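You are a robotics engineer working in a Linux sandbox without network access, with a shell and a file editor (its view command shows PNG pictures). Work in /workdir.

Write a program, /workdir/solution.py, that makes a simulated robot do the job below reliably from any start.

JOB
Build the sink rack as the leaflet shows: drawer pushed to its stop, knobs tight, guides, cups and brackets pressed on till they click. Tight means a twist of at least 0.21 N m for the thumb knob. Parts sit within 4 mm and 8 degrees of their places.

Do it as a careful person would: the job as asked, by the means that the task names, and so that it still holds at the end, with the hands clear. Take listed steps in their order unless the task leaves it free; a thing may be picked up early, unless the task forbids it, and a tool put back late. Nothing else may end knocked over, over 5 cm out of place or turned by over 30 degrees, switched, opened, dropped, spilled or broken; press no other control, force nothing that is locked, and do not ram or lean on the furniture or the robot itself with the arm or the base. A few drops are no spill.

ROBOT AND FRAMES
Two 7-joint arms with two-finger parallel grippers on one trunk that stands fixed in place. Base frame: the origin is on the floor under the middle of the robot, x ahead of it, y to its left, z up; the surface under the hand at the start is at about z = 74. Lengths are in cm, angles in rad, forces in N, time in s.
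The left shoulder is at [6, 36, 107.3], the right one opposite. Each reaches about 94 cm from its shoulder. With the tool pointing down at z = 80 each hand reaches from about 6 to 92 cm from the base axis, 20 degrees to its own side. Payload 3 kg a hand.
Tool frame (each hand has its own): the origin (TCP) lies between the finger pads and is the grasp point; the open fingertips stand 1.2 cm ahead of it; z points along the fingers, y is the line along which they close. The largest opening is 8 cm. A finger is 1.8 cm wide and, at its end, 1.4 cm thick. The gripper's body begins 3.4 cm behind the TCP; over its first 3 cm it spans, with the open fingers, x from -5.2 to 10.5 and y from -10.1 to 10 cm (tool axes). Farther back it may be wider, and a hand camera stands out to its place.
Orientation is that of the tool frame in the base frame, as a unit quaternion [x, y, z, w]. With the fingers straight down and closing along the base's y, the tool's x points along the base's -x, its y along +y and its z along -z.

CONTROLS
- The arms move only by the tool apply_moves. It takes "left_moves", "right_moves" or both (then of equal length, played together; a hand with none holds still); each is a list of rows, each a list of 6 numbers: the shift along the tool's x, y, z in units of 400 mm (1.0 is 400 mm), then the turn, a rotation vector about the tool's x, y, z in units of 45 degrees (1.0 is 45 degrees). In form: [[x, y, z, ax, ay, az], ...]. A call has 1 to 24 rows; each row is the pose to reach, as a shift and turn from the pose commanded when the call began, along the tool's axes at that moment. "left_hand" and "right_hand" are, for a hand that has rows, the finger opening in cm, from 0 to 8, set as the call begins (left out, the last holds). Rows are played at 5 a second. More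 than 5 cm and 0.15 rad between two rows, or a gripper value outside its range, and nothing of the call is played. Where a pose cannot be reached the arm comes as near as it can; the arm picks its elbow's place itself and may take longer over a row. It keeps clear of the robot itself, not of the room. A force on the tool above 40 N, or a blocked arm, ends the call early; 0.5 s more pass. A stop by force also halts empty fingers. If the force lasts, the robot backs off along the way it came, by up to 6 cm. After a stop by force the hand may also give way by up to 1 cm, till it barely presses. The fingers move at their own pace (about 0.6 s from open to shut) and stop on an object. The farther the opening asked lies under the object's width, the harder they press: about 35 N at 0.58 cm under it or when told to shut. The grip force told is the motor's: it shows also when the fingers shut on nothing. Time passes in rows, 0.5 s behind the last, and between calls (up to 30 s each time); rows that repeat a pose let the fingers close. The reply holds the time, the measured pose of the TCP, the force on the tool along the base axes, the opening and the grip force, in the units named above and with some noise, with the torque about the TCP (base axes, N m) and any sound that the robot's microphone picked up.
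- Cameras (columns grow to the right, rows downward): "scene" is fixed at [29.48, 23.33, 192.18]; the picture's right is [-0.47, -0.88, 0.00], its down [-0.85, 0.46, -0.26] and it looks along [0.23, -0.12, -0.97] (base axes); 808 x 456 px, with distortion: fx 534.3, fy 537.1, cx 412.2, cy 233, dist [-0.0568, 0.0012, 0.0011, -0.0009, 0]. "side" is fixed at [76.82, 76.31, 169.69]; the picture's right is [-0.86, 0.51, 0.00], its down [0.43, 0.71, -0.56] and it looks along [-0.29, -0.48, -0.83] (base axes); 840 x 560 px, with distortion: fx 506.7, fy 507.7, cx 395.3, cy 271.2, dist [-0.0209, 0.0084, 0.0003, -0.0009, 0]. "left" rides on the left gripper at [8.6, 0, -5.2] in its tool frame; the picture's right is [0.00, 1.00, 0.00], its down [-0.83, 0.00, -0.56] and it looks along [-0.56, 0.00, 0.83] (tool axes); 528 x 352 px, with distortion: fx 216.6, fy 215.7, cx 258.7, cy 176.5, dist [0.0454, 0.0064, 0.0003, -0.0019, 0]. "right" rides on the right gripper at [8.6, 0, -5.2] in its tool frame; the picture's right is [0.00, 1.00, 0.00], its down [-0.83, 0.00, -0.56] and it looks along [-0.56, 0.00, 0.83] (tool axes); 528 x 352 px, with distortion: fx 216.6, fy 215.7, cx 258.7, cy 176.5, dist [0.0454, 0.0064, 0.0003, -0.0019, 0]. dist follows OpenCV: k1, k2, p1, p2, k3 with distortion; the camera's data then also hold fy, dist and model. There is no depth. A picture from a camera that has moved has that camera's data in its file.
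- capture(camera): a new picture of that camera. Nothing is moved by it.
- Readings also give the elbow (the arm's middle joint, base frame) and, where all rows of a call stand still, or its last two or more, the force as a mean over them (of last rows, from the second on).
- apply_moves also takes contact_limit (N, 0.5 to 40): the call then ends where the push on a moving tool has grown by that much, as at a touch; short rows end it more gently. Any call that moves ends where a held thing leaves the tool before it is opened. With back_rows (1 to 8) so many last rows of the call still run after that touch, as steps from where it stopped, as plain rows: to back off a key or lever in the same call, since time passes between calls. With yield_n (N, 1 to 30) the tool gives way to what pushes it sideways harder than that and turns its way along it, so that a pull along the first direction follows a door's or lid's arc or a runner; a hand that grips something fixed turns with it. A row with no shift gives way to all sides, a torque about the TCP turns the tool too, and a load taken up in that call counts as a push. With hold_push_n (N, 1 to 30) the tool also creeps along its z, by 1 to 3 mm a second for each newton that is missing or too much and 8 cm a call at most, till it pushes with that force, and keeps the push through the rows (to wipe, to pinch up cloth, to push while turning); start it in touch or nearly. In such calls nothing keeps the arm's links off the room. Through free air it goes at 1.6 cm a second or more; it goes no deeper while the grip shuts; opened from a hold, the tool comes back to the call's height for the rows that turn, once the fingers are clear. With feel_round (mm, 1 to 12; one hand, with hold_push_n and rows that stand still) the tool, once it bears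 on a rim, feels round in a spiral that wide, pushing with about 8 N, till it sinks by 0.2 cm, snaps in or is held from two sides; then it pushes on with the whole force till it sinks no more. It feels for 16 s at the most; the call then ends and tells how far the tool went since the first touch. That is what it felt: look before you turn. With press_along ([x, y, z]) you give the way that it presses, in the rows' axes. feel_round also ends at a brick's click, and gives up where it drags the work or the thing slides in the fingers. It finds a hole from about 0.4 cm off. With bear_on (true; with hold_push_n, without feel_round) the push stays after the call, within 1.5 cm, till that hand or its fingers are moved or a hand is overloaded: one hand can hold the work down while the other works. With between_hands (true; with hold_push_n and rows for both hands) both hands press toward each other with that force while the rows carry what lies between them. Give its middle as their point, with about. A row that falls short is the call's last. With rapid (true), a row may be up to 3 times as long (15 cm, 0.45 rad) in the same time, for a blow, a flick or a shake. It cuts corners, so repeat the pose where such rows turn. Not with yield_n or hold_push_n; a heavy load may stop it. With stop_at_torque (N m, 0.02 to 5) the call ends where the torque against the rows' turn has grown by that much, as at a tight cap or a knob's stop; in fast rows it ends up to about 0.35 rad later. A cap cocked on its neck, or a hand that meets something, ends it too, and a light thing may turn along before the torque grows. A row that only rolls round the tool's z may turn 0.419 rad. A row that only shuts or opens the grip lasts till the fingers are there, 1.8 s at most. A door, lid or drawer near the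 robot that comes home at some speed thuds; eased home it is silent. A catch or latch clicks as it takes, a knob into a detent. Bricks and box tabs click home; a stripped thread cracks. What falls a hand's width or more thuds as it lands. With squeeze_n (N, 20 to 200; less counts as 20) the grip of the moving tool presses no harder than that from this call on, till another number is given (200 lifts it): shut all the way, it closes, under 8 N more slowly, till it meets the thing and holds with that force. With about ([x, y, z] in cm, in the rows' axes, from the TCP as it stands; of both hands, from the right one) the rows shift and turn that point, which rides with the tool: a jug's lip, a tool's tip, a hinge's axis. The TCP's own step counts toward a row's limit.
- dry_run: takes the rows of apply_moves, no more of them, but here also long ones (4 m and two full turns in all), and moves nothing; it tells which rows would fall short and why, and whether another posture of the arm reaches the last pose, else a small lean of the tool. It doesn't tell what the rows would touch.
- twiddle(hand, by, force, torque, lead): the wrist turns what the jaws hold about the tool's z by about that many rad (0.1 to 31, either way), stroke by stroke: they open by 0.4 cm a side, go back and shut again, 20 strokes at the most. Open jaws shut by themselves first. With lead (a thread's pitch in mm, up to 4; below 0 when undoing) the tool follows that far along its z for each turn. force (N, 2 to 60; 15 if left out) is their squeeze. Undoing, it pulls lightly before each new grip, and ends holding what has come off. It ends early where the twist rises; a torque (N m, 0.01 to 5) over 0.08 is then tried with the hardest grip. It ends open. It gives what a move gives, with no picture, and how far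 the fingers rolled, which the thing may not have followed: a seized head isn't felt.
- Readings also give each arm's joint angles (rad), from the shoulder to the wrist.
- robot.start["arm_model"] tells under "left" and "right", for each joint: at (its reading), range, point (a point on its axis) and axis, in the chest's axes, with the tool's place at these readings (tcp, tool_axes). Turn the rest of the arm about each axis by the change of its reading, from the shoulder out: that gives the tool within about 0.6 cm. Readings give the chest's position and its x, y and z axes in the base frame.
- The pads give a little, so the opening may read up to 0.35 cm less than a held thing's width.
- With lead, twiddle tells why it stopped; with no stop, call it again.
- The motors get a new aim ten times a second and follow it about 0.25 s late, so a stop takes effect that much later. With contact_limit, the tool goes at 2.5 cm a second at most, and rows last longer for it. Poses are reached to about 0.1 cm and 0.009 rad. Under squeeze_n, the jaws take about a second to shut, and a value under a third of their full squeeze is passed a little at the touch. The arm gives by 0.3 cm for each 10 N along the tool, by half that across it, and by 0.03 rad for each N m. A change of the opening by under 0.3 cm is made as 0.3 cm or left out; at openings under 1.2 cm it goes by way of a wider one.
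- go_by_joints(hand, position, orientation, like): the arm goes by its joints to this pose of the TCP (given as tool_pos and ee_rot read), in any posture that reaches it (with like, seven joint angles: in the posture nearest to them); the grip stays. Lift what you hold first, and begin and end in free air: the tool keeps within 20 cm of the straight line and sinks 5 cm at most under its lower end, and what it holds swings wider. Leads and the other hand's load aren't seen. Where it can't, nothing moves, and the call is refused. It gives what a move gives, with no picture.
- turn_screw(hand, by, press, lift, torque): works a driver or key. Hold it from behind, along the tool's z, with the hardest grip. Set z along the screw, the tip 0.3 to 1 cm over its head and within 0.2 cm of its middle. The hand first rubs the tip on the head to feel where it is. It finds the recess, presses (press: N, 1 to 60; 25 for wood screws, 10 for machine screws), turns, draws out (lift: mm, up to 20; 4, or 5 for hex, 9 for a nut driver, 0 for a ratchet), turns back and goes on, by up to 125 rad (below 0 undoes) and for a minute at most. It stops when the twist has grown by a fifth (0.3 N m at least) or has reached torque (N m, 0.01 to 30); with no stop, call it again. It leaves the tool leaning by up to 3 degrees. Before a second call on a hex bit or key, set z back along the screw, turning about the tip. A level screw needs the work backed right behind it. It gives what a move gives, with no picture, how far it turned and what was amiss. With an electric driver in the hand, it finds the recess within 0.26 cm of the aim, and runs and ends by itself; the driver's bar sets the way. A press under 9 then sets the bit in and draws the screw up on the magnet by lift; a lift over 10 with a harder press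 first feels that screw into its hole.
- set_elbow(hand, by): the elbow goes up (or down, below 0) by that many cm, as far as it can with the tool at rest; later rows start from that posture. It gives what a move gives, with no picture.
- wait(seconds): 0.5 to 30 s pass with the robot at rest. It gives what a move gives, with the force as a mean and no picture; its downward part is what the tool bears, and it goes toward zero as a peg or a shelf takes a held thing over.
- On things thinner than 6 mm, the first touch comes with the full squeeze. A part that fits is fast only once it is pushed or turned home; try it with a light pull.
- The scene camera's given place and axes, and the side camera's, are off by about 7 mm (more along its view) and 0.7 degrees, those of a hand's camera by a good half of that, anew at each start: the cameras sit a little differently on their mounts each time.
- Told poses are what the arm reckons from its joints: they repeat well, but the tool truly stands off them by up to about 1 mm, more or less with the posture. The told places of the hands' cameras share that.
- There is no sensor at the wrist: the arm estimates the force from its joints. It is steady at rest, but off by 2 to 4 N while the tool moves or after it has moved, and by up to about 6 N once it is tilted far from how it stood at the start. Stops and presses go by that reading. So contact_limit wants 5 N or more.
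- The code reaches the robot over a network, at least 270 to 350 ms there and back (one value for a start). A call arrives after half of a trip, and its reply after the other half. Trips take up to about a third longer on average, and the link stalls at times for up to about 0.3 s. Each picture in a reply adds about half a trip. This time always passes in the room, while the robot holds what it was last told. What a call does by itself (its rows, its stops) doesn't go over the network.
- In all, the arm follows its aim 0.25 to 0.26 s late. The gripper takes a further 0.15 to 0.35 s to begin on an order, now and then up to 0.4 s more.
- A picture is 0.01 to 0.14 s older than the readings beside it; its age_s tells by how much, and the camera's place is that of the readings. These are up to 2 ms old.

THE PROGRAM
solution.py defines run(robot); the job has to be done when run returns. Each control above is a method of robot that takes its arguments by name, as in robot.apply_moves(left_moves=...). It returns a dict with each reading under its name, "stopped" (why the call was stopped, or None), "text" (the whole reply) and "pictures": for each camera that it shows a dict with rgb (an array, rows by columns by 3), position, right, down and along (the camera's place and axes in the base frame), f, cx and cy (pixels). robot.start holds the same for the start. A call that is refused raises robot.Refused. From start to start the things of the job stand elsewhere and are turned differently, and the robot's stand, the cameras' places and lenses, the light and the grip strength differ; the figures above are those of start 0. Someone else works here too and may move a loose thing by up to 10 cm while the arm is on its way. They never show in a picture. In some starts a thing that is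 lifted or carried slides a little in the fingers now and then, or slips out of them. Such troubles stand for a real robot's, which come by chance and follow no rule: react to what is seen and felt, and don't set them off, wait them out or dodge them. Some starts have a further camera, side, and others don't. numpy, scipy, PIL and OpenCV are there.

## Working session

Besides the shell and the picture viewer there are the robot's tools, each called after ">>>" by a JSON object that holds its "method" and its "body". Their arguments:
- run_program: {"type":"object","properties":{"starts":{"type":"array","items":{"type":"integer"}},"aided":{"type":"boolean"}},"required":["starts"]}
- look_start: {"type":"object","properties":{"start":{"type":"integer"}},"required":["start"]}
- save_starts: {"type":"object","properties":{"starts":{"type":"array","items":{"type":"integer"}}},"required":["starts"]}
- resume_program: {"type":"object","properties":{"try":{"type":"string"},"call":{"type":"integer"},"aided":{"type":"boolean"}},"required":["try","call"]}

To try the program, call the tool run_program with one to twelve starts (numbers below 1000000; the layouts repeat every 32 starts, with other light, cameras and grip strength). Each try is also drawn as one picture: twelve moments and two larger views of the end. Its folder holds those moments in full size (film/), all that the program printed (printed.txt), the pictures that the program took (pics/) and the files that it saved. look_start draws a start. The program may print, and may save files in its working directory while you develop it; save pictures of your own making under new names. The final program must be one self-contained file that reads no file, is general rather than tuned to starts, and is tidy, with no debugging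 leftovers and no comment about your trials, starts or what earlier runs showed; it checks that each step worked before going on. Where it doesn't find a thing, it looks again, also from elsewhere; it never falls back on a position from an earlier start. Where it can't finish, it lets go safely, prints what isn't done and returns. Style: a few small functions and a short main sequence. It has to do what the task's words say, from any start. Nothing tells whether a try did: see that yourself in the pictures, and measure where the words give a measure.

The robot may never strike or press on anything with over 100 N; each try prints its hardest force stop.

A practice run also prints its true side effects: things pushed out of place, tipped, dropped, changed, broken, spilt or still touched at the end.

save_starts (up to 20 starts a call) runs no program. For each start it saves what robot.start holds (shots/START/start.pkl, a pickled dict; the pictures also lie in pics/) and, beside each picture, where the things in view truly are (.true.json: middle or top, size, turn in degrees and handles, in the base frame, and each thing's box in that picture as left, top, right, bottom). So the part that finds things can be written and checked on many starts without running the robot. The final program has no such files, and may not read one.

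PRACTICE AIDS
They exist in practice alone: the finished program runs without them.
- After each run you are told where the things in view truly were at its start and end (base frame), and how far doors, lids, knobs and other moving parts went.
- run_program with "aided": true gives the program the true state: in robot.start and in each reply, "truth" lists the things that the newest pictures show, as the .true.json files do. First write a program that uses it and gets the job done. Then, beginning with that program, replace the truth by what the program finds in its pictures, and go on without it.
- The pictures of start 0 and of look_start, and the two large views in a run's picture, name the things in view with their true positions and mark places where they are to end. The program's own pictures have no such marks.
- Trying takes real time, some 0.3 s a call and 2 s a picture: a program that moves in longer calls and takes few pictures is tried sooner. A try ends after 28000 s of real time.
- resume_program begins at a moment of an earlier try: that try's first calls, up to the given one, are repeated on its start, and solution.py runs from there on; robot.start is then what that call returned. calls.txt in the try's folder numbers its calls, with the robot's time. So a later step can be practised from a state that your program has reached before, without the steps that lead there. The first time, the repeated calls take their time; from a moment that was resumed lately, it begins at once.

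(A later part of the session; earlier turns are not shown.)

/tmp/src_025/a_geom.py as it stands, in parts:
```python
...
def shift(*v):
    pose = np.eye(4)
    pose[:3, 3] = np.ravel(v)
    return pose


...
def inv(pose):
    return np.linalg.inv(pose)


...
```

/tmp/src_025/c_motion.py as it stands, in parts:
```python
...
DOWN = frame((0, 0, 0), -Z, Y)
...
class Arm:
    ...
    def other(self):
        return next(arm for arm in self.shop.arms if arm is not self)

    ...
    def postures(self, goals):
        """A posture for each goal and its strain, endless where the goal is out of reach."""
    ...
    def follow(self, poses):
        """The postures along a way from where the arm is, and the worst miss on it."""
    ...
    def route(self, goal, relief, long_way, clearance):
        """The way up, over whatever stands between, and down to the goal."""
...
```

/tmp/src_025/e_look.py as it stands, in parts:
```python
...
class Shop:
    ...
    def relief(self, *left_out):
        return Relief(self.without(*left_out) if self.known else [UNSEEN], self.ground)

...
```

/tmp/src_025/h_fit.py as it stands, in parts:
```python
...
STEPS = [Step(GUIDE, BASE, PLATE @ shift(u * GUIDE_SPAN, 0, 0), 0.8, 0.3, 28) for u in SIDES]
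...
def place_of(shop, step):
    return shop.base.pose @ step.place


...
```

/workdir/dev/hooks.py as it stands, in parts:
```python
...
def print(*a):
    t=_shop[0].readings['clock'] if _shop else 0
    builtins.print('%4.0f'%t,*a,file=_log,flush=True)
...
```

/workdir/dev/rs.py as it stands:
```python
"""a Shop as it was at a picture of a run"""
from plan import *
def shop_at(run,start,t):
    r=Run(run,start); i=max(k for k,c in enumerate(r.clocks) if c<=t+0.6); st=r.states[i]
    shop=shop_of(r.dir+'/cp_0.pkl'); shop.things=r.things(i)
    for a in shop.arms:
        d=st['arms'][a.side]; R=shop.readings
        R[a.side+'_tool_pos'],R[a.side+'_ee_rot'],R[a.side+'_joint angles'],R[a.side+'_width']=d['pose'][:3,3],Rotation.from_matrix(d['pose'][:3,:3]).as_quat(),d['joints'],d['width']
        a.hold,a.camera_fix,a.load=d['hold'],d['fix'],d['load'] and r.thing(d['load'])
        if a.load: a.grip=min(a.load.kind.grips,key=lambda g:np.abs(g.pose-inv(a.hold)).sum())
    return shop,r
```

```bash
cd /workdir; awk '$2>2926 && $2<2958' runs/025_start96/trace.txt | cut -c1-200; echo; awk '$2>2774 && $2<2790' runs/025_start60/trace.txt | cut -c1-200; diff <(sed -n '/def route/,$p' /tmp/src_024/c_motion.py) /dev/null | head -90
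```

```text
1057 2926.5 apply_moves left 4 [69.38, 3.27, 101.17] [0.662, 0.403, -0.425, 0.467] [-2.388, -0.81, 2.384, 1.566, 1.819, 1.775, -2.484] [0.4, -3.1, -0.4] 6.24
1058 2927.7 apply_moves left 2 [70.03, 6.65, 101.92] [0.663, 0.402, -0.426, 0.467] [-2.426, -0.812, 2.354, 1.56, 1.798, 1.833, -2.485] [0.7, -2.5, -1.0] 6.24
1059 2932.5 apply_moves left 19 [39.87, 52.2, 111.97] [-0.001, 1.0, 0.0, 0.003] [-1.649, -1.044, 0.887, 2.438, 0.738, 1.538, -1.122] [-0.6, -0.2, 1.9] 6.24
1060 2933.9 apply_moves right 3 [65.23, -10.55, 116.01] [0.979, -0.108, 0.151, -0.083] [2.358, -0.201, -1.874, 1.857, -0.271, 0.888, -2.342] [-0.4, 0.2, -0.8] 1.05
1061 2933.9 go_by_joints right 0 [65.23, -10.55, 116.01] [0.979, -0.108, 0.151, -0.083] [2.358, -0.201, -1.874, 1.857, -0.271, 0.888, -2.342] [-0.4, 0.2, -0.8] 1.05
1062 2935.4 apply_moves right 1 [65.19, -10.45, 115.98] [0.979, -0.108, 0.152, -0.083] [2.36, -0.201, -1.874, 1.859, -0.272, 0.887, -2.34] [-0.8, 0.1, -0.7] 1.05
1063 2935.4 go_by_joints right 0 [65.19, -10.45, 115.98] [0.979, -0.108, 0.152, -0.083] [2.36, -0.201, -1.874, 1.859, -0.272, 0.887, -2.34] [-0.8, 0.1, -0.7] 1.05
1064 2939.1 apply_moves left 11 [46.83, 18.6, 106.05] [0.086, 0.995, -0.002, 0.05] [-1.129, -1.367, 1.136, 2.384, 1.166, 1.625, -0.616] [-0.4, 0.5, 1.1] 8.01
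1066 2942.9 apply_moves left 12 [55.25, 29.84, 103.4] [0.696, 0.695, -0.128, 0.129] [-1.559, -0.805, 1.335, 2.231, 1.117, 1.496, -2.253] [-0.3, -0.2, 1.3] 8.01
1068 2946.2 apply_moves left 9 [68.65, 24.81, 100.21] [0.924, 0.249, -0.282, 0.074] [-2.477, -0.939, 2.112, 1.183, 0.929, 1.983, -2.866] [0.8, -0.3, 0.2] 8.01
1070 2953.6 apply_moves left 21 [39.98, 52.27, 111.86] [0.0, 1.0, -0.002, -0.002] [-1.845, -1.251, 0.937, 2.405, 0.883, 1.721, -1.265] [-0.8, -1.7, 1.8] 8.01
1071 2954.7 apply_moves right 1 [65.19, -10.43, 115.98] [0.979, -0.108, 0.152, -0.083] [2.358, -0.202, -1.874, 1.859, -0.274, 0.887, -2.339] [-1.4, 0.8, -0.5] 1.05
1072 2954.7 go_by_joints right 0 [65.19, -10.43, 115.98] [0.979, -0.108, 0.152, -0.083] [2.358, -0.202, -1.874, 1.859, -0.274, 0.887, -2.339] [-1.4, 0.8, -0.5] 1.05
1073 2956.1 apply_moves right 1 [65.24, -10.54, 116.07] [0.979, -0.108, 0.152, -0.083] [2.356, -0.201, -1.873, 1.857, -0.272, 0.89, -2.34] [-1.2, 1.3, -0.9] 1.05
1074 2956.1 go_by_joints right 0 [65.24, -10.54, 116.07] [0.979, -0.108, 0.152, -0.083] [2.356, -0.201, -1.873, 1.857, -0.272, 0.89, -2.34] [-1.2, 1.3, -0.9] 1.05

1086 2774.4 apply_moves right 4 [57.15, 28.53, 98.68] [-0.588, 0.636, -0.213, 0.452] [1.105, 0.74, -0.237, 1.431, -1.361, 0.442, 0.641] [-1.2, -2.7, -2.4] 6.16
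1087 2775.6 apply_moves right 1 [54.26, 27.59, 100.27] [-0.588, 0.636, -0.213, 0.452] [1.15, 0.642, -0.246, 1.55, -1.4, 0.464, 0.686] [0.0, -1.9, -0.6] 6.16
1088 2781.4 apply_moves right 21 [41.98, -42.26, 110.63] [-0.092, 0.994, 0.014, 0.061] [0.614, -0.878, -0.684, 2.602, -0.517, 1.203, 0.086] [-2.0, -2.3, -1.0] 6.16
1089 2783.0 apply_moves right 4 [40.06, -52.17, 112.08] [-0.004, 1.0, 0.0, 0.002] [0.508, -0.826, -0.759, 2.459, -0.541, 1.375, 0.042] [0.0, -1.6, -1.7] 6.16
1090 2784.9 apply_moves left 5 [67.82, 36.97, 115.99] [0.77, -0.419, 0.197, 0.439] [-0.415, 0.351, 0.145, 1.534, 0.874, 1.676, 1.778] [3.8, -2.6, -2.5] 1.06
1091 2784.9 go_by_joints left 0 [67.82, 36.97, 115.99] [0.77, -0.419, 0.197, 0.439] [-0.415, 0.351, 0.145, 1.534, 0.874, 1.676, 1.778] [3.8, -2.6, -2.5] 1.06
1092 2786.2 apply_moves left 1 [67.85, 36.98, 116.02] [0.77, -0.419, 0.197, 0.439] [-0.415, 0.353, 0.145, 1.532, 0.874, 1.676, 1.778] [2.9, -2.7, -2.1] 1.06
1093 2786.2 go_by_joints left 0 [67.85, 36.98, 116.02] [0.77, -0.419, 0.197, 0.439] [-0.415, 0.353, 0.145, 1.532, 0.874, 1.676, 1.778] [2.9, -2.7, -2.1] 1.06
1,59d0
<     def route(self, goal, relief, long_way):
<         """Poses that go up, over whatever is in the way, and down to the goal."""
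<         start, (step, margin) = self.pose, (2.3, 1.5 + self.load.kind.shape.radius / 4) if self.load else (3.5, 1.5)
<         level = np.array([start] + between(start, goal, step, long_way))
<         heights = level[:, 2, 3] + np.maximum(0, margin - relief.headroom(carry(level, self.outline()), relief.wide))
<         for _ in range(2):
<             level[:, 2, 3] = arch(heights)
<             joints, miss = self.follow(level)
<             room = relief.headroom(undersides(self.balls(joints)[:, :6]), relief.wide)
<             heights = level[:, 2, 3] + np.maximum(0, 1 - room)
<             if room.min() > 0:
<                 break
<         level[:, 2, 3] = arch(heights)
<         rise = between(start, level[0], step) + [level[0]] if level[0, 2, 3] > start[2, 3] + 0.2 else []
<         poses = [pose for a, b in zip(level, level[1:]) for pose in between(a, b)]
<         poses += [level[-1]] + between(level[-1], goal, 2.3) if level[-1, 2, 3] > goal[2, 3] + 0.01 else []
<         return rise, poses, joints, miss
< 
<     def travel(self, goal, opening=None, clearance=3.0):
<         """Takes the tool to the goal, clear of the things and of the other arm. The fingers open once they have room."""
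<         relief = self.shop.relief()
<         rise, poses, joints, miss = way = self.route(goal, relief, False)
<         if miss > 1:
<             rise, poses, joints, miss = min(way, self.route(goal, relief, True), key=lambda way: way[-1])
<         if self.gaps(joints).min() < min(clearance, self.gaps(self.joints[None])[0] - 0.5):
<             if clearance < 1 or self.other.load or gap(self.other.pose, self.other.rest)[0] < 5:
<                 raise Blocked('the other arm is in the way')
<             self.other.park()
<             return self.travel(goal, opening, clearance)
<         if rise and (opening or 0) > self.width + 1:
<             self.glide(rise)
<             rise = []
<         if miss > 3 or abs(self.joints[2]) > 1.4 and not self.shop.holder:
<             self.play([self.pose], opening)
<             self.swing_to(goal)
<         else:
<             self.glide(rise + poses + poses[-1:], opening)
<         distance, angle = gap(self.pose, goal)
<         if distance > 1 or angle > 3:
<             self.swing_to(goal)
< 
<     def swing_to(self, goal):
<         """Reaches the goal in a fresh posture by way of the joints, high over the table."""
<         if gap(self.other.pose, self.other.rest)[0] > 5 and not self.other.load:
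<             self.other.park()
<         high, above = (raised(pose, max(0, 116 - pose[2, 3])) for pose in (self.pose, goal))
<         self.slide(high, 4.5)
<         self.shop.call('go_by_joints', hand=self.side, position=above[:3, 3].tolist(), like=self.postures(goal[None])[0][0].tolist(),
<                        orientation=Rotation.from_matrix(above[:3, :3]).as_quat().tolist())
<         self.slide(goal, 4)
<         if gap(self.pose, goal)[0] > 1:
<             raise Blocked(f'the {self.side} arm falls short')
< 
<     @property
<     def rest(self):
<         return shift(40, self.pivots[0, 1] * 1.45, 112) @ DOWN
< 
<     def park(self):
<         self.travel(self.rest, clearance=0.5)
```

```bash
cd /workdir; ls runs/025_start96 | head -30; grep -n "go_by_joints" runs/025_start96/calls.txt | tail -3 | cut -c1-500; for s in 48 53 96 102 76 78 79 52 54 55 57 60; do echo $s $(grep -c go_by_joints runs/025_start$s/trace.txt) $(grep -c "finds no way" runs/025_start$s/log.txt); done; grep -h "refused" runs/02[1-4]*/log.txt | cut -c6-260 | sort | uniq -c | sort -rn | head
```

```text
calls.txt
cp_0.pkl
cp_1.pkl
cp_10.pkl
cp_11.pkl
cp_12.pkl
cp_13.pkl
cp_14.pkl
cp_15.pkl
cp_16.pkl
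cp_17.pkl
cp_2.pkl
cp_3.pkl
cp_4.pkl
cp_5.pkl
cp_6.pkl
cp_7.pkl
cp_8.pkl
cp_9.pkl
end.pkl
film
film.png
log.txt
pics
printed.txt
solution.py
states.pkl
trace.txt
966:966 2747.2 s go_by_joints
1133:1133 3100.5 s go_by_joints
1170:1170 3185.3 s go_by_joints
48 18 9
53 7 0
96 21 8
102 14 0
76 4 0
78 17 5
79 4 0
52 6 0
54 6 0
55 5 0
57 12 0
60 42 16
     24 the robot refused: it found no way there; nothing moved
      8 the robot refused: row 1 steps farther than a row can; nothing moved
```

```bash
cd /workdir/dev; cat > t_a.py <<'EOF'
from rs import *
def setarm(shop,side,pos,q,j,w=None):
    R=shop.readings; R[side+'_tool_pos'],R[side+'_ee_rot'],R[side+'_joint angles']=pos,q,np.array(j)
for st,t,k in ((96,2926,15),(60,2773,14),(48,2559,15)):
    shop,r=shop_at(25,st,t); arm=shop.holder; step=STEPS[k]
    setarm(shop,arm.other.side,[40,52.2*np.sign(arm.other.pivots[0,1]),112],[0,1,0,0],arm.other.postures((shift(40,52.2*np.sign(arm.other.pivots[0,1]),112)@DOWN)[None])[0][0])
    goal=place_of(shop,step)@shift(0,step.aside,step.depth+4.5)@inv(arm.hold)
    print(st,arm.side,'joints',arm.joints,'goal',goal[:3,3],goal[:3,2],goal[:3,0],arm.postures(goal[None]))
    print(arm.limits.T)
    for lw in (False,True):
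        way=arm.route(goal,shop.relief(),lw,3); J,m=arm.follow(way.rise+way.poses)
        print(lw,round(way.miss,1),way.clear,way.smooth,'maxz',max(p[2,3] for p in way.poses).round(1),J[-1],m)
EOF
python t_a.py
```

```text
96 right joints [ 2.54 -0.36 -2.09  2.03 -0.53  0.64 -2.16] goal [65.35 14.62 97.21] [-0.01  0.   -1.  ] [ 0.18 -0.98 -0.  ] (array([[ 0.68,  0.91,  0.05,  0.92, -0.03,  1.31, -1.03]]), array([0.05]))
[[-2.86 -1.73 -2.86  0.5  -2.86 -0.1  -3.65]
 [ 2.86  1.73  2.86  3.04  2.86  3.    2.08]]
False 24.9 True False maxz 103.1 [ 2.86 -1.42 -1.51  1.14 -1.46  1.69 -0.57] 26.94529628736699
True 123.3 True False maxz 103.2 [ 2.86 -1.48 -1.42  1.15 -1.54  1.74 -0.56] 123.29830830208189
60 left joints [-0.39  0.58  0.15  1.72  0.87  1.37  1.48] goal [81.84  5.37 97.42] [-0.   -0.26 -0.97] [ 0.02  0.97 -0.26] (array([[ 0.29,  1.14,  0.09,  0.55,  0.17,  1.37, -1.29]]), array([inf]))
[[-2.86 -1.73 -2.86  0.5  -2.86 -0.1  -3.65]
 [ 2.86  1.73  2.86  3.04  2.86  3.    2.08]]
False 105.0 True False maxz 101.8 [ 0.65  1.22 -1.01  0.66  1.19  1.54  2.08] 109.81290904645334
True 2.8 True True maxz 103.3 [ 0.27  1.14  0.18  0.56  0.09  1.37 -1.27] 2.9475704376834138
48 right joints [-0.55  0.79  0.99  2.03 -0.67  0.63 -0.73] goal [77.91  5.61 97.31] [ 0.02  0.26 -0.97] [-0.1  -0.96 -0.26] (array([[ 0.45,  1.16,  0.09,  0.53,  0.14,  1.32, -1.01]]), array([inf]))
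[[-2.86 -1.73 -2.86  0.5  -2.86 -0.1  -3.65]
 [ 2.86  1.73  2.86  3.04  2.86  3.    2.08]]
False 1.5 True True maxz 101.6 [ 0.37  1.17  0.33  0.53 -0.08  1.31 -0.97] 3.435499836683296
True 122.0 True False maxz 103.0 [ 0.26  1.25  0.78  0.5  -0.53  1.35 -0.88] 122.01417425107303
```

```bash
cd /workdir; awk '$2>2557 && $2<2594' runs/025_start48/trace.txt | cut -c1-170; echo; awk '$2>2855 && $2<2915 && $4=="right"' runs/025_start96/trace.txt | cut -c1-170; grep -n "finds no way" runs/025_start78/log.txt
```

```text
935 2557.8 apply_moves right 5 [61.24, -8.9, 83.66] [-0.688, 0.713, 0.091, 0.097] [-0.506, 0.834, 0.93, 2.014, -0.723, 0.592, -0.714] [-1.1, -1.9, -1.4] 1.06
936 2559.1 apply_moves right 2 [61.16, -8.87, 86.63] [-0.688, 0.714, 0.092, 0.096] [-0.55, 0.787, 0.991, 2.03, -0.674, 0.634, -0.733] [-1.5, -0.3, -1.6] 1.06
938 2564.4 apply_moves left 18 [39.87, 52.1, 111.9] [0.001, 1.0, 0.0, 0.002] [-1.257, -0.752, 0.667, 2.48, 0.454, 1.319, -0.855] [1.2, 0.9, -1.1] 8.0
939 2568.2 apply_moves right 17 [77.44, 5.29, 100.86] [-0.664, 0.736, 0.087, 0.096] [0.276, 1.241, 0.852, 0.435, -0.593, 1.436, -0.88] [-1.5, -1.2, 0.4] 1.06
940 2569.9 apply_moves right 4 [77.28, 5.23, 101.79] [-0.667, 0.734, 0.087, 0.096] [0.269, 1.21, 0.82, 0.466, -0.552, 1.433, -0.883] [-1.5, -2.4, -1.8] 1.06
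941 2569.9 go_by_joints right 0 [77.28, 5.23, 101.79] [-0.667, 0.734, 0.087, 0.096] [0.269, 1.21, 0.82, 0.466, -0.552, 1.433, -0.883] [-1.5, -2.4, -1.8] 1.06
942 2574.4 apply_moves left 14 [56.37, 12.98, 103.3] [0.086, 0.98, -0.017, 0.179] [-1.094, -0.801, 1.443, 2.293, 1.044, 0.831, -0.415] [-1.1, -0.8, 1.3] 8.0
944 2578.3 apply_moves left 12 [68.91, 19.52, 106.09] [0.706, 0.707, -0.035, 0.036] [-1.991, -0.588, 1.995, 1.66, 0.665, 1.276, -1.71] [1.4, -2.5, 0.7] 8.0
946 2581.3 apply_moves left 7 [76.98, 20.48, 103.31] [0.891, 0.415, -0.165, 0.075] [-2.621, -0.955, 2.311, 0.897, 0.904, 1.763, -2.351] [-0.5, -1.7, 1.0] 8.0
948 2588.7 apply_moves left 18 [39.93, 52.07, 111.9] [0.0, 1.0, -0.003, 0.0] [-1.574, -0.97, 0.859, 2.445, 0.681, 1.487, -1.066] [0.6, -1.2, 0.2] 8.0
949 2590.2 apply_moves right 4 [77.15, 5.08, 102.91] [-0.663, 0.737, 0.087, 0.096] [0.278, 1.208, 0.833, 0.436, -0.565, 1.459, -0.876] [-2.0, -1.4, -1.3] 1.06
950 2590.2 go_by_joints right 0 [77.15, 5.08, 102.91] [-0.663, 0.737, 0.087, 0.096] [0.278, 1.208, 0.833, 0.436, -0.565, 1.459, -0.876] [-2.0, -1.4, -1.3] 1.06
951 2592.1 apply_moves right 3 [76.92, 5.0, 103.93] [-0.663, 0.737, 0.087, 0.096] [0.272, 1.154, 0.744, 0.492, -0.469, 1.443, -0.878] [-2.4, -0.7, -0.8] 1.06
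952 2592.1 go_by_joints right 0 [76.92, 5.0, 103.93] [-0.663, 0.737, 0.087, 0.096] [0.272, 1.154, 0.744, 0.492, -0.469, 1.443, -0.878] [-2.4, -0.7, -0.8] 1.06

1020 2856.9 apply_moves right 12 [63.27, 22.8, 91.64] [0.758, -0.64, -0.1, -0.08] [1.087, 1.21, -0.813, 0.791, 1.021, 1.285, -1.271] [-3.1, -1.4, 30.0] 1.05
1022 2859.7 apply_moves right 2 [63.3, 22.83, 91.65] [0.758, -0.639, -0.1, -0.08] [1.089, 1.203, -0.806, 0.799, 1.012, 1.279, -1.272] [-0.3, 1.3, -0.5] 1.65
1023 2861.3 apply_moves right 4 [63.24, 22.0, 92.49] [0.759, -0.641, -0.096, -0.07] [1.094, 1.176, -0.808, 0.826, 0.988, 1.302, -1.272] [-0.3, 1.5, -0.9] 1.65
1024 2862.8 apply_moves right 2 [63.66, 21.32, 97.53] [0.757, -0.64, -0.1, -0.08] [1.087, 1.1, -0.808, 0.834, 0.958, 1.342, -1.271] [-0.1, 0.0, -0.4] 1.65
1026 2867.4 apply_moves right 16 [63.9, 23.07, 97.83] [0.958, 0.258, 0.121, -0.035] [1.194, 1.059, -0.775, 0.942, 0.665, 1.101, -3.087] [-0.3, 0.9, -1.6] 8.01
1029 2873.7 apply_moves right 16 [49.57, -10.79, 83.43] [0.966, 0.259, 0.001, 0.002] [1.304, 0.417, -0.723, 2.358, 0.553, 0.527, -3.529] [0.3, 2.2, 0.2] 8.01
1031 2877.6 apply_moves right 13 [50.51, -11.87, 82.94] [0.859, -0.497, -0.104, -0.06] [1.299, 0.497, -0.822, 2.286, 0.96, 0.757, -2.354] [0.0, 1.3, -1.3] 8.01
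1033 2883.3 apply_moves right 17 [40.06, -52.26, 112.0] [-0.001, 1.0, 0.0, 0.001] [1.778, 0.801, -2.403, 2.463, 0.518, 1.36, -0.918] [-0.6, 2.6, -1.2] 8.01
1043 2908.3 apply_moves right 21 [61.19, -12.28, 115.3] [0.979, -0.11, 0.151, -0.086] [2.349, 0.164, -1.991, 2.039, 0.215, 0.829, -2.656] [-0.7, 1.5, 0.6] 8.01
1044 2909.4 apply_moves right 1 [61.17, -12.25, 115.16] [0.978, -0.113, 0.152, -0.087] [2.349, 0.166, -1.991, 2.042, 0.218, 0.824, -2.653] [0.1, 1.2, 0.2] 8.01
1046 2912.0 apply_moves right 3 [63.41, -11.3, 108.58] [0.979, -0.109, 0.151, -0.087] [2.396, -0.155, -1.96, 2.063, -0.227, 0.677, -2.361] [0.2, 2.9, 0.3] 8.01
29: 228 the left arm finds no way
244:1310 the right arm finds no way
248:1334 the right arm finds no way
252:1358 the right arm finds no way
256:1382 the right arm finds no way
```

```bash
cd /workdir; for s in 102 57; do echo "=== $s"; n=$(grep -n "CHECKPOINT $([ $s = 102 ] && echo 2 || echo 0) " runs/025_start$s/log.txt | cut -d: -f1); tail -n +$n runs/025_start$s/log.txt | grep -v "  rack\|  front\|  shift" | cut -c1-150 | head -110; done
```

```text
=== 102
 981 CHECKPOINT 2 440
1000 inspect drawer [ 58.  -18.7  77.4] 2 0.09 [15.1 57.8]
1009 inspect drawer [ 58.  -18.7  77.4] 2 0 True
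1009 the drawer is not where it was
1033 find rack 3 1.36 1.36 [0.04 0.01]
1057 gather drawer 0.41 [38.7 42.4 77.4]
1171 gather drawer 0.12 [ 44.9 -20.4  77.3]
1171 a drawer is nowhere to be seen
1197 find rack 3 1.33 1.33 [0.04 0.  ]
1307 gather drawer 0.35 [ 43.6 -19.5  77.4]
1307 a drawer is nowhere to be seen
1329 find rack 3 1.35 1.35 [0.02 0.05]
1398 gather drawer 0.95 [ 43.6 -19.6  77.3]
1412 inspect drawer [ 43.6 -19.6  77.3] 2 0.35 [1.5 9.1]
1421 inspect drawer [ 43.6 -19.6  77.3] 2 0.42 [  0. 180.]
1439 inspect drawer [ 44.9 -20.4  77.3] 3 0.43 [0. 0.]
1439 gather drawer 0.32 [28.7 53.5 77. ]
1439 a drawer is nowhere to be seen
1464 find rack 3 1.33 1.33 [0.04 0.09]
1556 gather drawer 0.5 [ 43.6 -19.5  77.3]
1578 inspect drawer [ 43.6 -19.5  77.3] 2 0.6 [ 2.  13.8]
1587 inspect drawer [ 43.6 -19.9  79. ] 2 0.59 [ 1.3 20.7]
1598 inspect drawer [ 43.5 -19.4  78.2] 2 0.67 [  1.2 179.1]
1614 inspect drawer [ 44.9 -20.5  77.5] 3 0.58 [0.2 2.5]
1614 the drawer is not where it was
1640 find rack 3 1.33 1.33 [0.02 0.04]
1670 gather drawer 0.65 [ 44.9 -20.4  77.3]
1686 inspect drawer [ 44.9 -20.4  77.3] 2 0.54 [0.  0.1]
1694 inspect drawer [ 44.9 -20.4  77.3] 2 0.57 [0.1 0.1]
1712 inspect drawer [ 45.  -20.5  77.4] 3 0.51 [  1.  179.8]
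1712 gather drawer 0.48 [75.8 66.9 78. ]
1725 inspect drawer [75.8 66.9 78. ] 2 0.29 [ 9.3 75.1]
1734 inspect drawer [75.8 66.9 78. ] 2 0.13 [ 7.9 73.4]
1734 gather drawer 0.42 [79.9 68.6 77.5]
1855 gather drawer 0.55 [ 44.9 -20.5  77.3]
1867 inspect drawer [ 44.9 -20.5  77.3] 2 0.56 [0.1 0.1]
1875 inspect drawer [ 45.  -20.5  77.4] 2 0.54 [0.  0.2]
1895 inspect drawer [ 45.  -20.5  77.4] 3 0.45 [0.1 0.3]
1895 gather drawer 0 True
1895 a drawer is nowhere to be seen
1919 find rack 3 1.33 1.33 [0.   0.06]
2010 gather drawer 0.47 [ 44.9 -20.4  77.3]
2026 inspect drawer [ 44.9 -20.4  77.3] 2 0.51 [  1.1 180. ]
2036 inspect drawer [ 43.2 -19.3  78.1] 2 0.85 [1.  6.4]
2054 inspect drawer [ 43.6 -19.5  77.4] 3 0.32 [  1.2 179.3]
2054 gather drawer 0 True
2054 a drawer is nowhere to be seen
2084 find rack 3 1.34 1.34 [0.04 0.05]
2194 gather drawer 0.45 [ 43.6 -19.5  77.3]
2205 inspect drawer [ 43.6 -19.5  77.3] 2 0.66 [  0.  179.9]
2216 inspect drawer [ 44.9 -20.4  77.3] 2 0.56 [  1. 180.]
2229 inspect drawer [ 43.4 -19.4  78.1] 2 0.72 [ 1.7 15.6]
2242 inspect drawer [ 43.6 -19.   79.2] 3 0.56 [0.3 2.3]
2242 the drawer is not where it was
2248 CHECKPOINT 3 1079
2248 secure True 2 0
2252 failed [2] cpu 320 MB 271
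=== 57
 308 CHECKPOINT 0 106
 314 inspect knob [52.9 28.8 75.4] 2 0.8 [0.  0.2]
 314 pick knob [53.  28.8 75.4] left [0.2 0.  3.1] 2.8 0.7 0.2 0.0 0.45 [ 0. -0. -1.]
 326   clasp left 2.8 2.63 34.1 [ 0.7 -0.3  3.6] -0.03
 329   held left 1 2.63 [0.58 0.42] [-0.04 -0.    0.05 -0.    0.94 -0.04] 
 329 put down knob [74.4 64.8 75.4]
 343   touch [0.71 0.15] [-1.5 -1.9  3.2] ose now lies on the row's line, as far along as the tool got
 354 inspect cup [54.2 -3.9 76.9] 2 0.96 [0.1 0. ]
 354 drag cup [54.1 -3.8 76.9] [-1.7  1.   0. ] [ 0.  0. -1.]
 378   touch [0.6  0.39] [-0.9 -0.3  5.6] ose now lies on the row's line, as far along as the tool got
 380   press 7 {} 
 404 inspect cup [52.4 -2.8 76.8] 2 0.8 [1.8 1.6]
 404 drag cup [53.9 -3.7 76.8] [1.7 1.  0. ] [-0.  0. -1.]
 428   touch [0.61 0.15] [ 1.4 -0.3  4.7] ose now lies on the row's line, as far along as the tool got
 431   press 7 {} 
 450 inspect cup [55.4 -2.9 76.8] 2 0.93 [1.4 3.1]
 462 inspect bracket [46.2 -1.8 75.4] 2 1.15 [0. 1.]
 462 pick bracket [46.2 -1.8 75.4] right [-1.2  1.9 -1.4] 2 0.7 3.7 3.6 0.4 [ 0.06 -0.2  -0.98]
 474   clasp right 2 1.92 34.0 [-0.4  0.1  0.3] -0.0
 477   held right 1 1.92 [0.65 0.65] [-0.03  0.03 -0.05 -0.3   0.08 -0.2 ] 
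 477 put down bracket [48.4 29.4 75. ]
 506   touch [0.8  0.28] [-0.2  0.5 -0.4] ose now lies on the row's line, as far along as the tool got
 519 inspect cup [54.  -3.4 76.8] 2 0.95 [0.2 0.1]
 519 drag cup [54.1 -3.4 76.9] [-4.  0.  0.] [ 0. -0. -1.]
 540   touch [0.58 0.37] [0.9 1.1 5.5] ose now lies on the row's line, as far along as the tool got
 544   press 7 {} 
 568 inspect cup [50.2 -3.6 76.9] 2 0.88 [3.7 1.4]
 576 inspect cup [53.9 -3.4 76.8] 2 1.07 [0.1 0.5]
 591 inspect cup [53.9 -3.4 76.8] 3 1.03 [0.  0.6]
 591 pick cup [53.9 -3.4 76.8] left [0.  0.  0.6] 1.1 0.7 inf 0.0 0.45 [-0.96 -0.24 -0.16]
 591 there is no way to take the cup
 601 inspect guide [ 89.  -29.6  74.4] 2 1.04 [0.  0.2]
 601 pick guide [ 89.  -29.6  74.5] right [-1.2 -1.1  1. ] 2 0.7 9.2 0.9 0.5 [ 0.36  0.35 -0.87]
 612   clasp right 2 1.9 33.6 [ 0.1  0.1 -1.2] -0.07
 615   held right 1 1.9 [0.76 0.52] [0.04 0.02 0.01 0.31 0.19 0.18] 
 615   options right inf 8.3 90
 615   meeting 8 5.1 [70. 10. 90.] [[-0.32, 0.88, -0.33], [-0.33, -0.84, -0.42]]
 629   held right 2 1.9 [0.23 0.19] [ 0.08  0.02 -0.02  0.08  0.31 -0.24] 
 636   clasp left 1 0.94 33.8 [-0.2  0.7  2.2] -0.03
 641   held left 2 0.92 [0.47 0.47] [ 0.04  0.    0.02 -0.13  0.03  0.05] 
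 645   options left inf 5.3 6
 645   meeting 8 5.0 [68. 19. 86.] [[0.15, -0.71, -0.69], [-0.18, 0.94, -0.28]]
 657   held left 2 0.92 [0.45 0.37] [ 0.01  0.04  0.04 -0.61  1.85 -0.95] 
 664   clasp right 1 0.95 34.3 [ 1.1  0.  -0.9] -0.05
 668   held right 2 0.95 [0.2  0.17] [ 0.1   0.01 -0.04  1.02 -1.11  1.07] 
 672   options right inf 8.3 90
 672   meeting 8 4.8 [65. 24. 86.] [[0.08, 0.93, -0.36], [-0.27, -0.76, -0.59]]
 679   held right 2 0.95 [0.34 0.34] [ 0.11  0.01  0.05  0.2  -1.15 -0.07] 
 686   clasp left 1 0.92 34.0 [-0.1 -0.9  2. ] 0.07
 690   held left 2 0.92 [0.41 0.33] [ 0.01  0.03 -0.05 -0.45 -0.46 -0.88] 
 694   options left inf 5.3 6
 694   meeting 8 5.1 [62. 19. 89.] [[0.12, -0.63, -0.77], [-0.36, 0.92, -0.16]]
 701   held left 2 0.92 [0.42 0.39] [ 0.05  0.   -0.03  0.28  0.13 -1.04] 
 708   clasp right 1 0.95 33.9 [-0.5 -0.9  1. ] 0.01
 712   held right 2 0.94 [0.29 0.27] [ 0.02  0.02 -0.05  1.48  0.45  0.8 ] 
 716   options right 1.4 8.3 90
 729 the guide has left the right hand
 754 find rack 3 1.38 1.38 [0.02 0.03]
 767 inspect cup [53.9 -3.4 76.8] 2 0.95 [0.  0.1]
 767 drag cup [53.8 -3.4 76.8] [-4.  0.  0.] [-0.  0. -1.]
 783   touch [0.63 0.46] [ 0.1 -1.   2.4] ose now lies on the row's line, as far along as the tool got
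 786   press 7 {} 
 795 inspect cup [50.1 -3.6 76.8] 2 0.94 [3.6 0.5]
 802 inspect cup [53.6 -3.2 76.8] 2 1.06 [0.1 0.9]
 819 inspect cup [53.6 -3.2 76.8] 3 0.97 [0.  0.8]
 819 drag cup [53.6 -3.2 76.8] [-4.  0.  0.] [ 0. -0. -1.]
 837   touch [0.58 0.33] [1.4 2.2 4.6] ose now lies on the row's line, as far along as the tool got
 840   press 7 {} 
 857 inspect cup [49.6 -3.4 76.8] 2 0.96 [3.7 0.4]
 864 inspect cup [53.3 -3.1 76.8] 2 0.99 [0.1 1.9]
 876 inspect cup [53.4 -3.  76.7] 3 0.98 [0.1 1.7]
 876 drag cup [53.3 -3.1 76.8] [-2.  0.  0.] [-0.  0. -1.]
 887   touch [0.64 0.63] [-0.4 -1.5  3.1] ose now lies on the row's line, as far along as the tool got
 889   press 7 {} 
 898 inspect cup [51.4 -3.1 76.8] 2 0.9 [1.5 0.9]
 898 drag cup [52.9 -3.  76.8] [-2.  0.  0.] [ 0.  0. -1.]
 912   touch [0.62 0.4 ] [-0.2 -2.   3. ] ose now lies on the row's line, as far along as the tool got
 915   press 7 {} 
 924 inspect cup [51.  -3.  76.8] 2 0.91 [1.8 0.1]
 924 pick cup [52.8 -3.  76.8] left [0.  0.  0.6] 1.1 0.7 inf 0.0 0.45 [-0.95 -0.25 -0.16]
 924 there is no way to take the cup
 947 gather guide 0.64 [ 57.7 -22.5  76.5]
 961 inspect guide [ 57.7 -22.5  76.5] 2 0.25 [  8.1 175.4]
 971 inspect guide [ 57.7 -22.5  76.5] 2 0.36 [ 12.8 119.7]
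 971 gather guide 0.76 [ 90.8 -11.2  75.6]
 989 inspect guide [ 90.8 -11.2  75.6] 2 0.24 [ 7.5 86.3]
 999 inspect guide [ 90.8 -11.2  75.6] 2 0.32 [  8.6 122.2]
 999 gather guide 0.53 [54.9  1.2 75.3]
1019 inspect guide [54.9  1.2 75.3] 2 0.41 [  2.8 180. ]
1030 inspect guide [54.9  1.2 75.3] 2 0.47 [10.3 83.7]
1052 inspect guide [61.  -7.5 75.8] 3 0.37 [  7.8 139.7]
1168 gather guide 0.41 [64.3 40.1 76.2]
1186 inspect guide [ 41.7 -19.1  74.4] 2 0.84 [0.1 5.1]
1186 pick guide [ 41.7 -19.1  74.4] right [-1.1  0.   1. ] 7.6 0.7 16.5 7.4 0.45 [-0.17  0.02 -0.99]
1198   clasp right 7.6 7.5 34.1 [ 0.4  0.8 -0.2] 0.01
1200   held right 1 7.5 [0.18 0.22] [-0.01  0.01 -0.01 -0.13 -3.2   0.06] 
1200   options right inf 9.0 30
1200   meeting 8 9.0 [69. -2. 94.] [[0.12, 0.98, -0.16], [0.11, -0.99, 0.04]]
1221   held right 2 7.5 [0.47 0.48] [ 0.09 -0.01 -0.12  0.19 -0.98  0.08] 
1229   clasp left 2 1.95 34.1 [-1.6  0.1  1.6] -0.0
1234   held left 2 1.93 [0.52 0.52] [ 0.02 -0.01 -0.04  0.11 -0.01  0.1 ] 
1238   options left inf 6.0 90
1238   meeting 8 5.0 [67. 29. 85.] [[-0.43, -0.31, -0.85], [0.87, 0.12, -0.49]]
1259   held left 2 1.93 [0.37 0.37] [-0.01 -0.    0.   -1.29 -0.22 -0.4 ] 
1266   clasp right 1 0.92 34.0 [-2.3  0.6 -2.7] 0.0
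1270   held right 2 0.92 [0.45 0.45] [ 0.04  0.02 -0.01 -0.41  0.09  0.05] 
1274   options right inf 3.0 1
1274   meeting 8 5.0 [64. 14. 89.] [[-0.37, 0.78, -0.5], [0.09, -0.5, -0.86]]
1289   held right 2 0.92 [0.55 0.5 ] [ 0.01  0.01  0.06  0.61 -1.2   0.44] 
1297   clasp left 1 0.92 34.2 [-1.6  0.4  3. ] -0.0
```

```bash
cd /workdir; s=54; n=$(grep -n "CHECKPOINT 9 " runs/025_start$s/log.txt | cut -d: -f1); tail -n +$n runs/025_start$s/log.txt | grep -v "  front\|  shift " | cut -c1-210 | head -70
```

```text
1562 CHECKPOINT 9 624
1571 inspect knob [43.5 12.9 75.4] 2 0.92 [0.  0.4]
1571 pick knob [43.4 12.9 75.4] left [0.2 0.  1. ] 1.6 0.7 5.6 0.2 0.45 [ 0. -0. -1.]
1583   clasp left 1.6 1.46 44.3 [ 1.4  1.  -0.6] 0.01
1586   held left 1 1.46 [0.48 0.48] [-0.02  0.   -0.    0.01  0.87 -0.18] 
1586   options left inf 5.0 1
1586   meeting 8 5.2 [ 71. -18.  90.] [[-0.02, -0.41, -0.91], [0.11, 0.91, -0.41]]
1604   held left 2 1.46 [0.46 0.37] [ 0.01  0.01  0.01 -0.01  3.26 -0.18] 
1611   clasp right 2.8 2.68 43.8 [-2.3 -0.4  0.5] 0.0
1615   held right 2 2.68 [0.58 0.6 ] [-0.05  0.   -0.01 -0.07 -0.37 -0.  ] 
1619   options right 0.0 6.2 251
1628   held right 1 2.68 [0.67 0.64] [-0.05  0.    0.03 -0.    0.33  0.01] 
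1628   rack 1 0.47 [-0.08  0.02  0.04 -0.06 -0.02  0.39]
1633   rack 2 0.45 [ 0.01  0.01  0.01 -0.06  0.05 -0.01]
1638   touch [0.8  0.41] [-3.4 -1.2  0.7] ose now lies on the row's line, as far along as the tool got
1638   height [0.01 0.02 0.6 ]
1656   twiddle fingers rolled: 3.107 | strokes: 3 [-0.03 -0.28  0.09] [-2.7  0.4 -0.7] 4.24 [ 0.71  0.69 -0.2   1.45  0.14  1.03  0.08]
1656   rack 1 0.36 [0.05 0.04 0.01 0.03 0.08 0.18]
1656   knob [-0.02 -0.13  4.03]
1700   twiddle fingers rolled: 10.001 | strokes: 5 [-0.03  0.02  0.07] [-1.5  0.1 -1.9] 4.24 [ 0.63  0.68 -0.09  1.47  0.05  1.    0.7 ]
1700   rack 1 0.24 [-0.03 -0.08  0.02 -0.01 -0.03 -0.21]
1700   knob [-0.04 -0.02  3.84]
1754   twiddle fingers rolled: 12.008 | strokes: 5 [-0.11 -0.15  0.05] [-2.3  2.4 -2.3] 4.21 [ 0.47  0.67  0.11  1.48 -0.07  0.98  0.2 ]
1754   rack 1 0.46 [0.03 0.06 0.   0.01 0.02 0.16]
1754   knob [ 0.04 -0.13  3.82]
1808   twiddle fingers rolled: 12.008 | strokes: 6 [ 0.01 -0.12  0.18] [-1.3 -0.6 -2.7] 4.19 [ 0.38  0.7   0.23  1.46 -0.17  1.01 -0.3 ]
1808   rack 1 0.45 [ 0.04 -0.01  0.    0.   -0.02 -0.04]
1808   knob [-0.07 -0.05  3.76]
1827 STOP 678 the twist at the wrist rose to the torque asked for
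1827   twiddle fingers rolled: 1.1 | strokes: 3 | stopped: the twist at the wrist rose to the torque asked for [-0.25 -0.14 -0.1 ] [-2.7  2.3 -1.4] 4.16 [ 0.58  0.67 -0.03  1.47  0.01  0.99  1.07]
1834   rack 2 0.51 [-0.07 -0.02 -0.04  0.    0.03  0.04]
1834 check knob 0.81 2 [-0.02 -0.02 -0.06 -0.83 -1.45 -2.95] 0.09 1.7
1836 CHECKPOINT 10 684
1844 inspect knob [41.2 50.4 75.4] 2 1.02 [0.1 2.9]
1844 pick knob [41.2 50.4 75.4] left [0.2 0.  3.1] 2.8 0.7 8.5 0.0 0.45 [-0. -0. -1.]
1854   clasp left 2.8 2.6 44.2 [ 1.  -0.4  0.4] 0.01
1857   held left 1 2.6 [0.48 0.49] [-0.07 -0.01  0.01  0.02 -0.21 -0.  ] 
1857   options left inf 7.2 247
1857   meeting 8 4.3 [ 63. -19.  86.] [[-0.32, -0.5, -0.8], [0.03, 0.84, -0.54]]
1872   held left 2 2.6 [0.44 0.36] [ 0.04  0.01  0.   -0.05  1.44 -0.61] 
1879   clasp right 1.6 1.51 44.2 [-4.   0.6 -0.5] -0.02
1883   held right 2 1.51 [0.52 0.52] [ 0.    0.   -0.03 -0.11 -0.34  0.01] 
1887   options right inf 3.2 12
1887   meeting 8 8.6 [ 68. -20. 106.] [[0.32, 0.94, 0.09], [-0.32, -0.94, -0.09]]
1894 the knob has left the right hand
1905 find rack 3 1.25 1.25 [0.04 0.28]
1905   rack 3 0.58 [ 0.    0.01 -0.1  -0.01  0.05 -0.02]
1926 gather knob 1.01 [ 65.3 -23.8  75.6]
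1937 inspect knob [ 65.3 -23.8  75.6] 2 0.81 [0.  3.5]
1944 inspect knob [ 65.3 -23.8  75.7] 2 0.85 [0.  2.3]
1944 pick knob [ 65.3 -23.8  75.6] right [0.6 0.  1. ] 1.6 0.7 6.7 1.7 0.08 [-0.17  0.26 -0.95]
1957   touch [0.21 0.36] [-1.7  0.4 -0.6] ose now lies on the row's line, as far along as the tool got
1960   clasp right 1.6 1.48 44.0 [-2.1  0.3 -1.9] -0.01
1963   held right 1 1.48 [0.19 0.42] [ 0.21 -0.    0.19  0.    0.91 -0.03] [  0.18  -0.     1.31   0.06 -21.04  -0.07] SLID
1963   options right inf 5.0 0
1963   meeting 8 5.8 [ 67. -19.  98.] [[0.37, 0.22, -0.9], [-0.31, -0.89, -0.34]]
1972   held right 2 1.48 [0.09 0.27] [-0.01 -0.01 -0.05  0.04  0.8   0.14] 
1979   clasp left 2.8 0.0 30.4 [ 1.4  0.1 -4.6] 0.03
1986 the left hand did not get hold of the knob
1997 find rack 3 1.3 1.3 [0.05 0.04]
1997   rack 3 0.53 [-0.   -0.    0.01 -0.02  0.07  0.01]
1997   options right inf 4.9 9
1997   meeting 8 6.3 [ 66. -14.  99.] [[0.28, 0.48, -0.83], [-0.15, -0.84, -0.52]]
2009   held right 2 1.48 [0.1  0.24] [-0.13  0.    0.03 -0.06  2.24 -0.04] 
2016   clasp left 2.8 0.0 30.2 [ 3.5  0.2 -3.3] -0.01
2022 the left hand did not get hold of the knob
2033 find rack 3 1.33 1.33 [0.01 0.02]
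2033   rack 3 0.56 [ 0.   -0.    0.01 -0.06  0.01 -0.  ]
2033   options right inf 4.3 9
2033   meeting 8 4.7 [ 66. -22.  88.] [[0.25, 0.76, -0.6], [0.01, -0.66, -0.75]]
```

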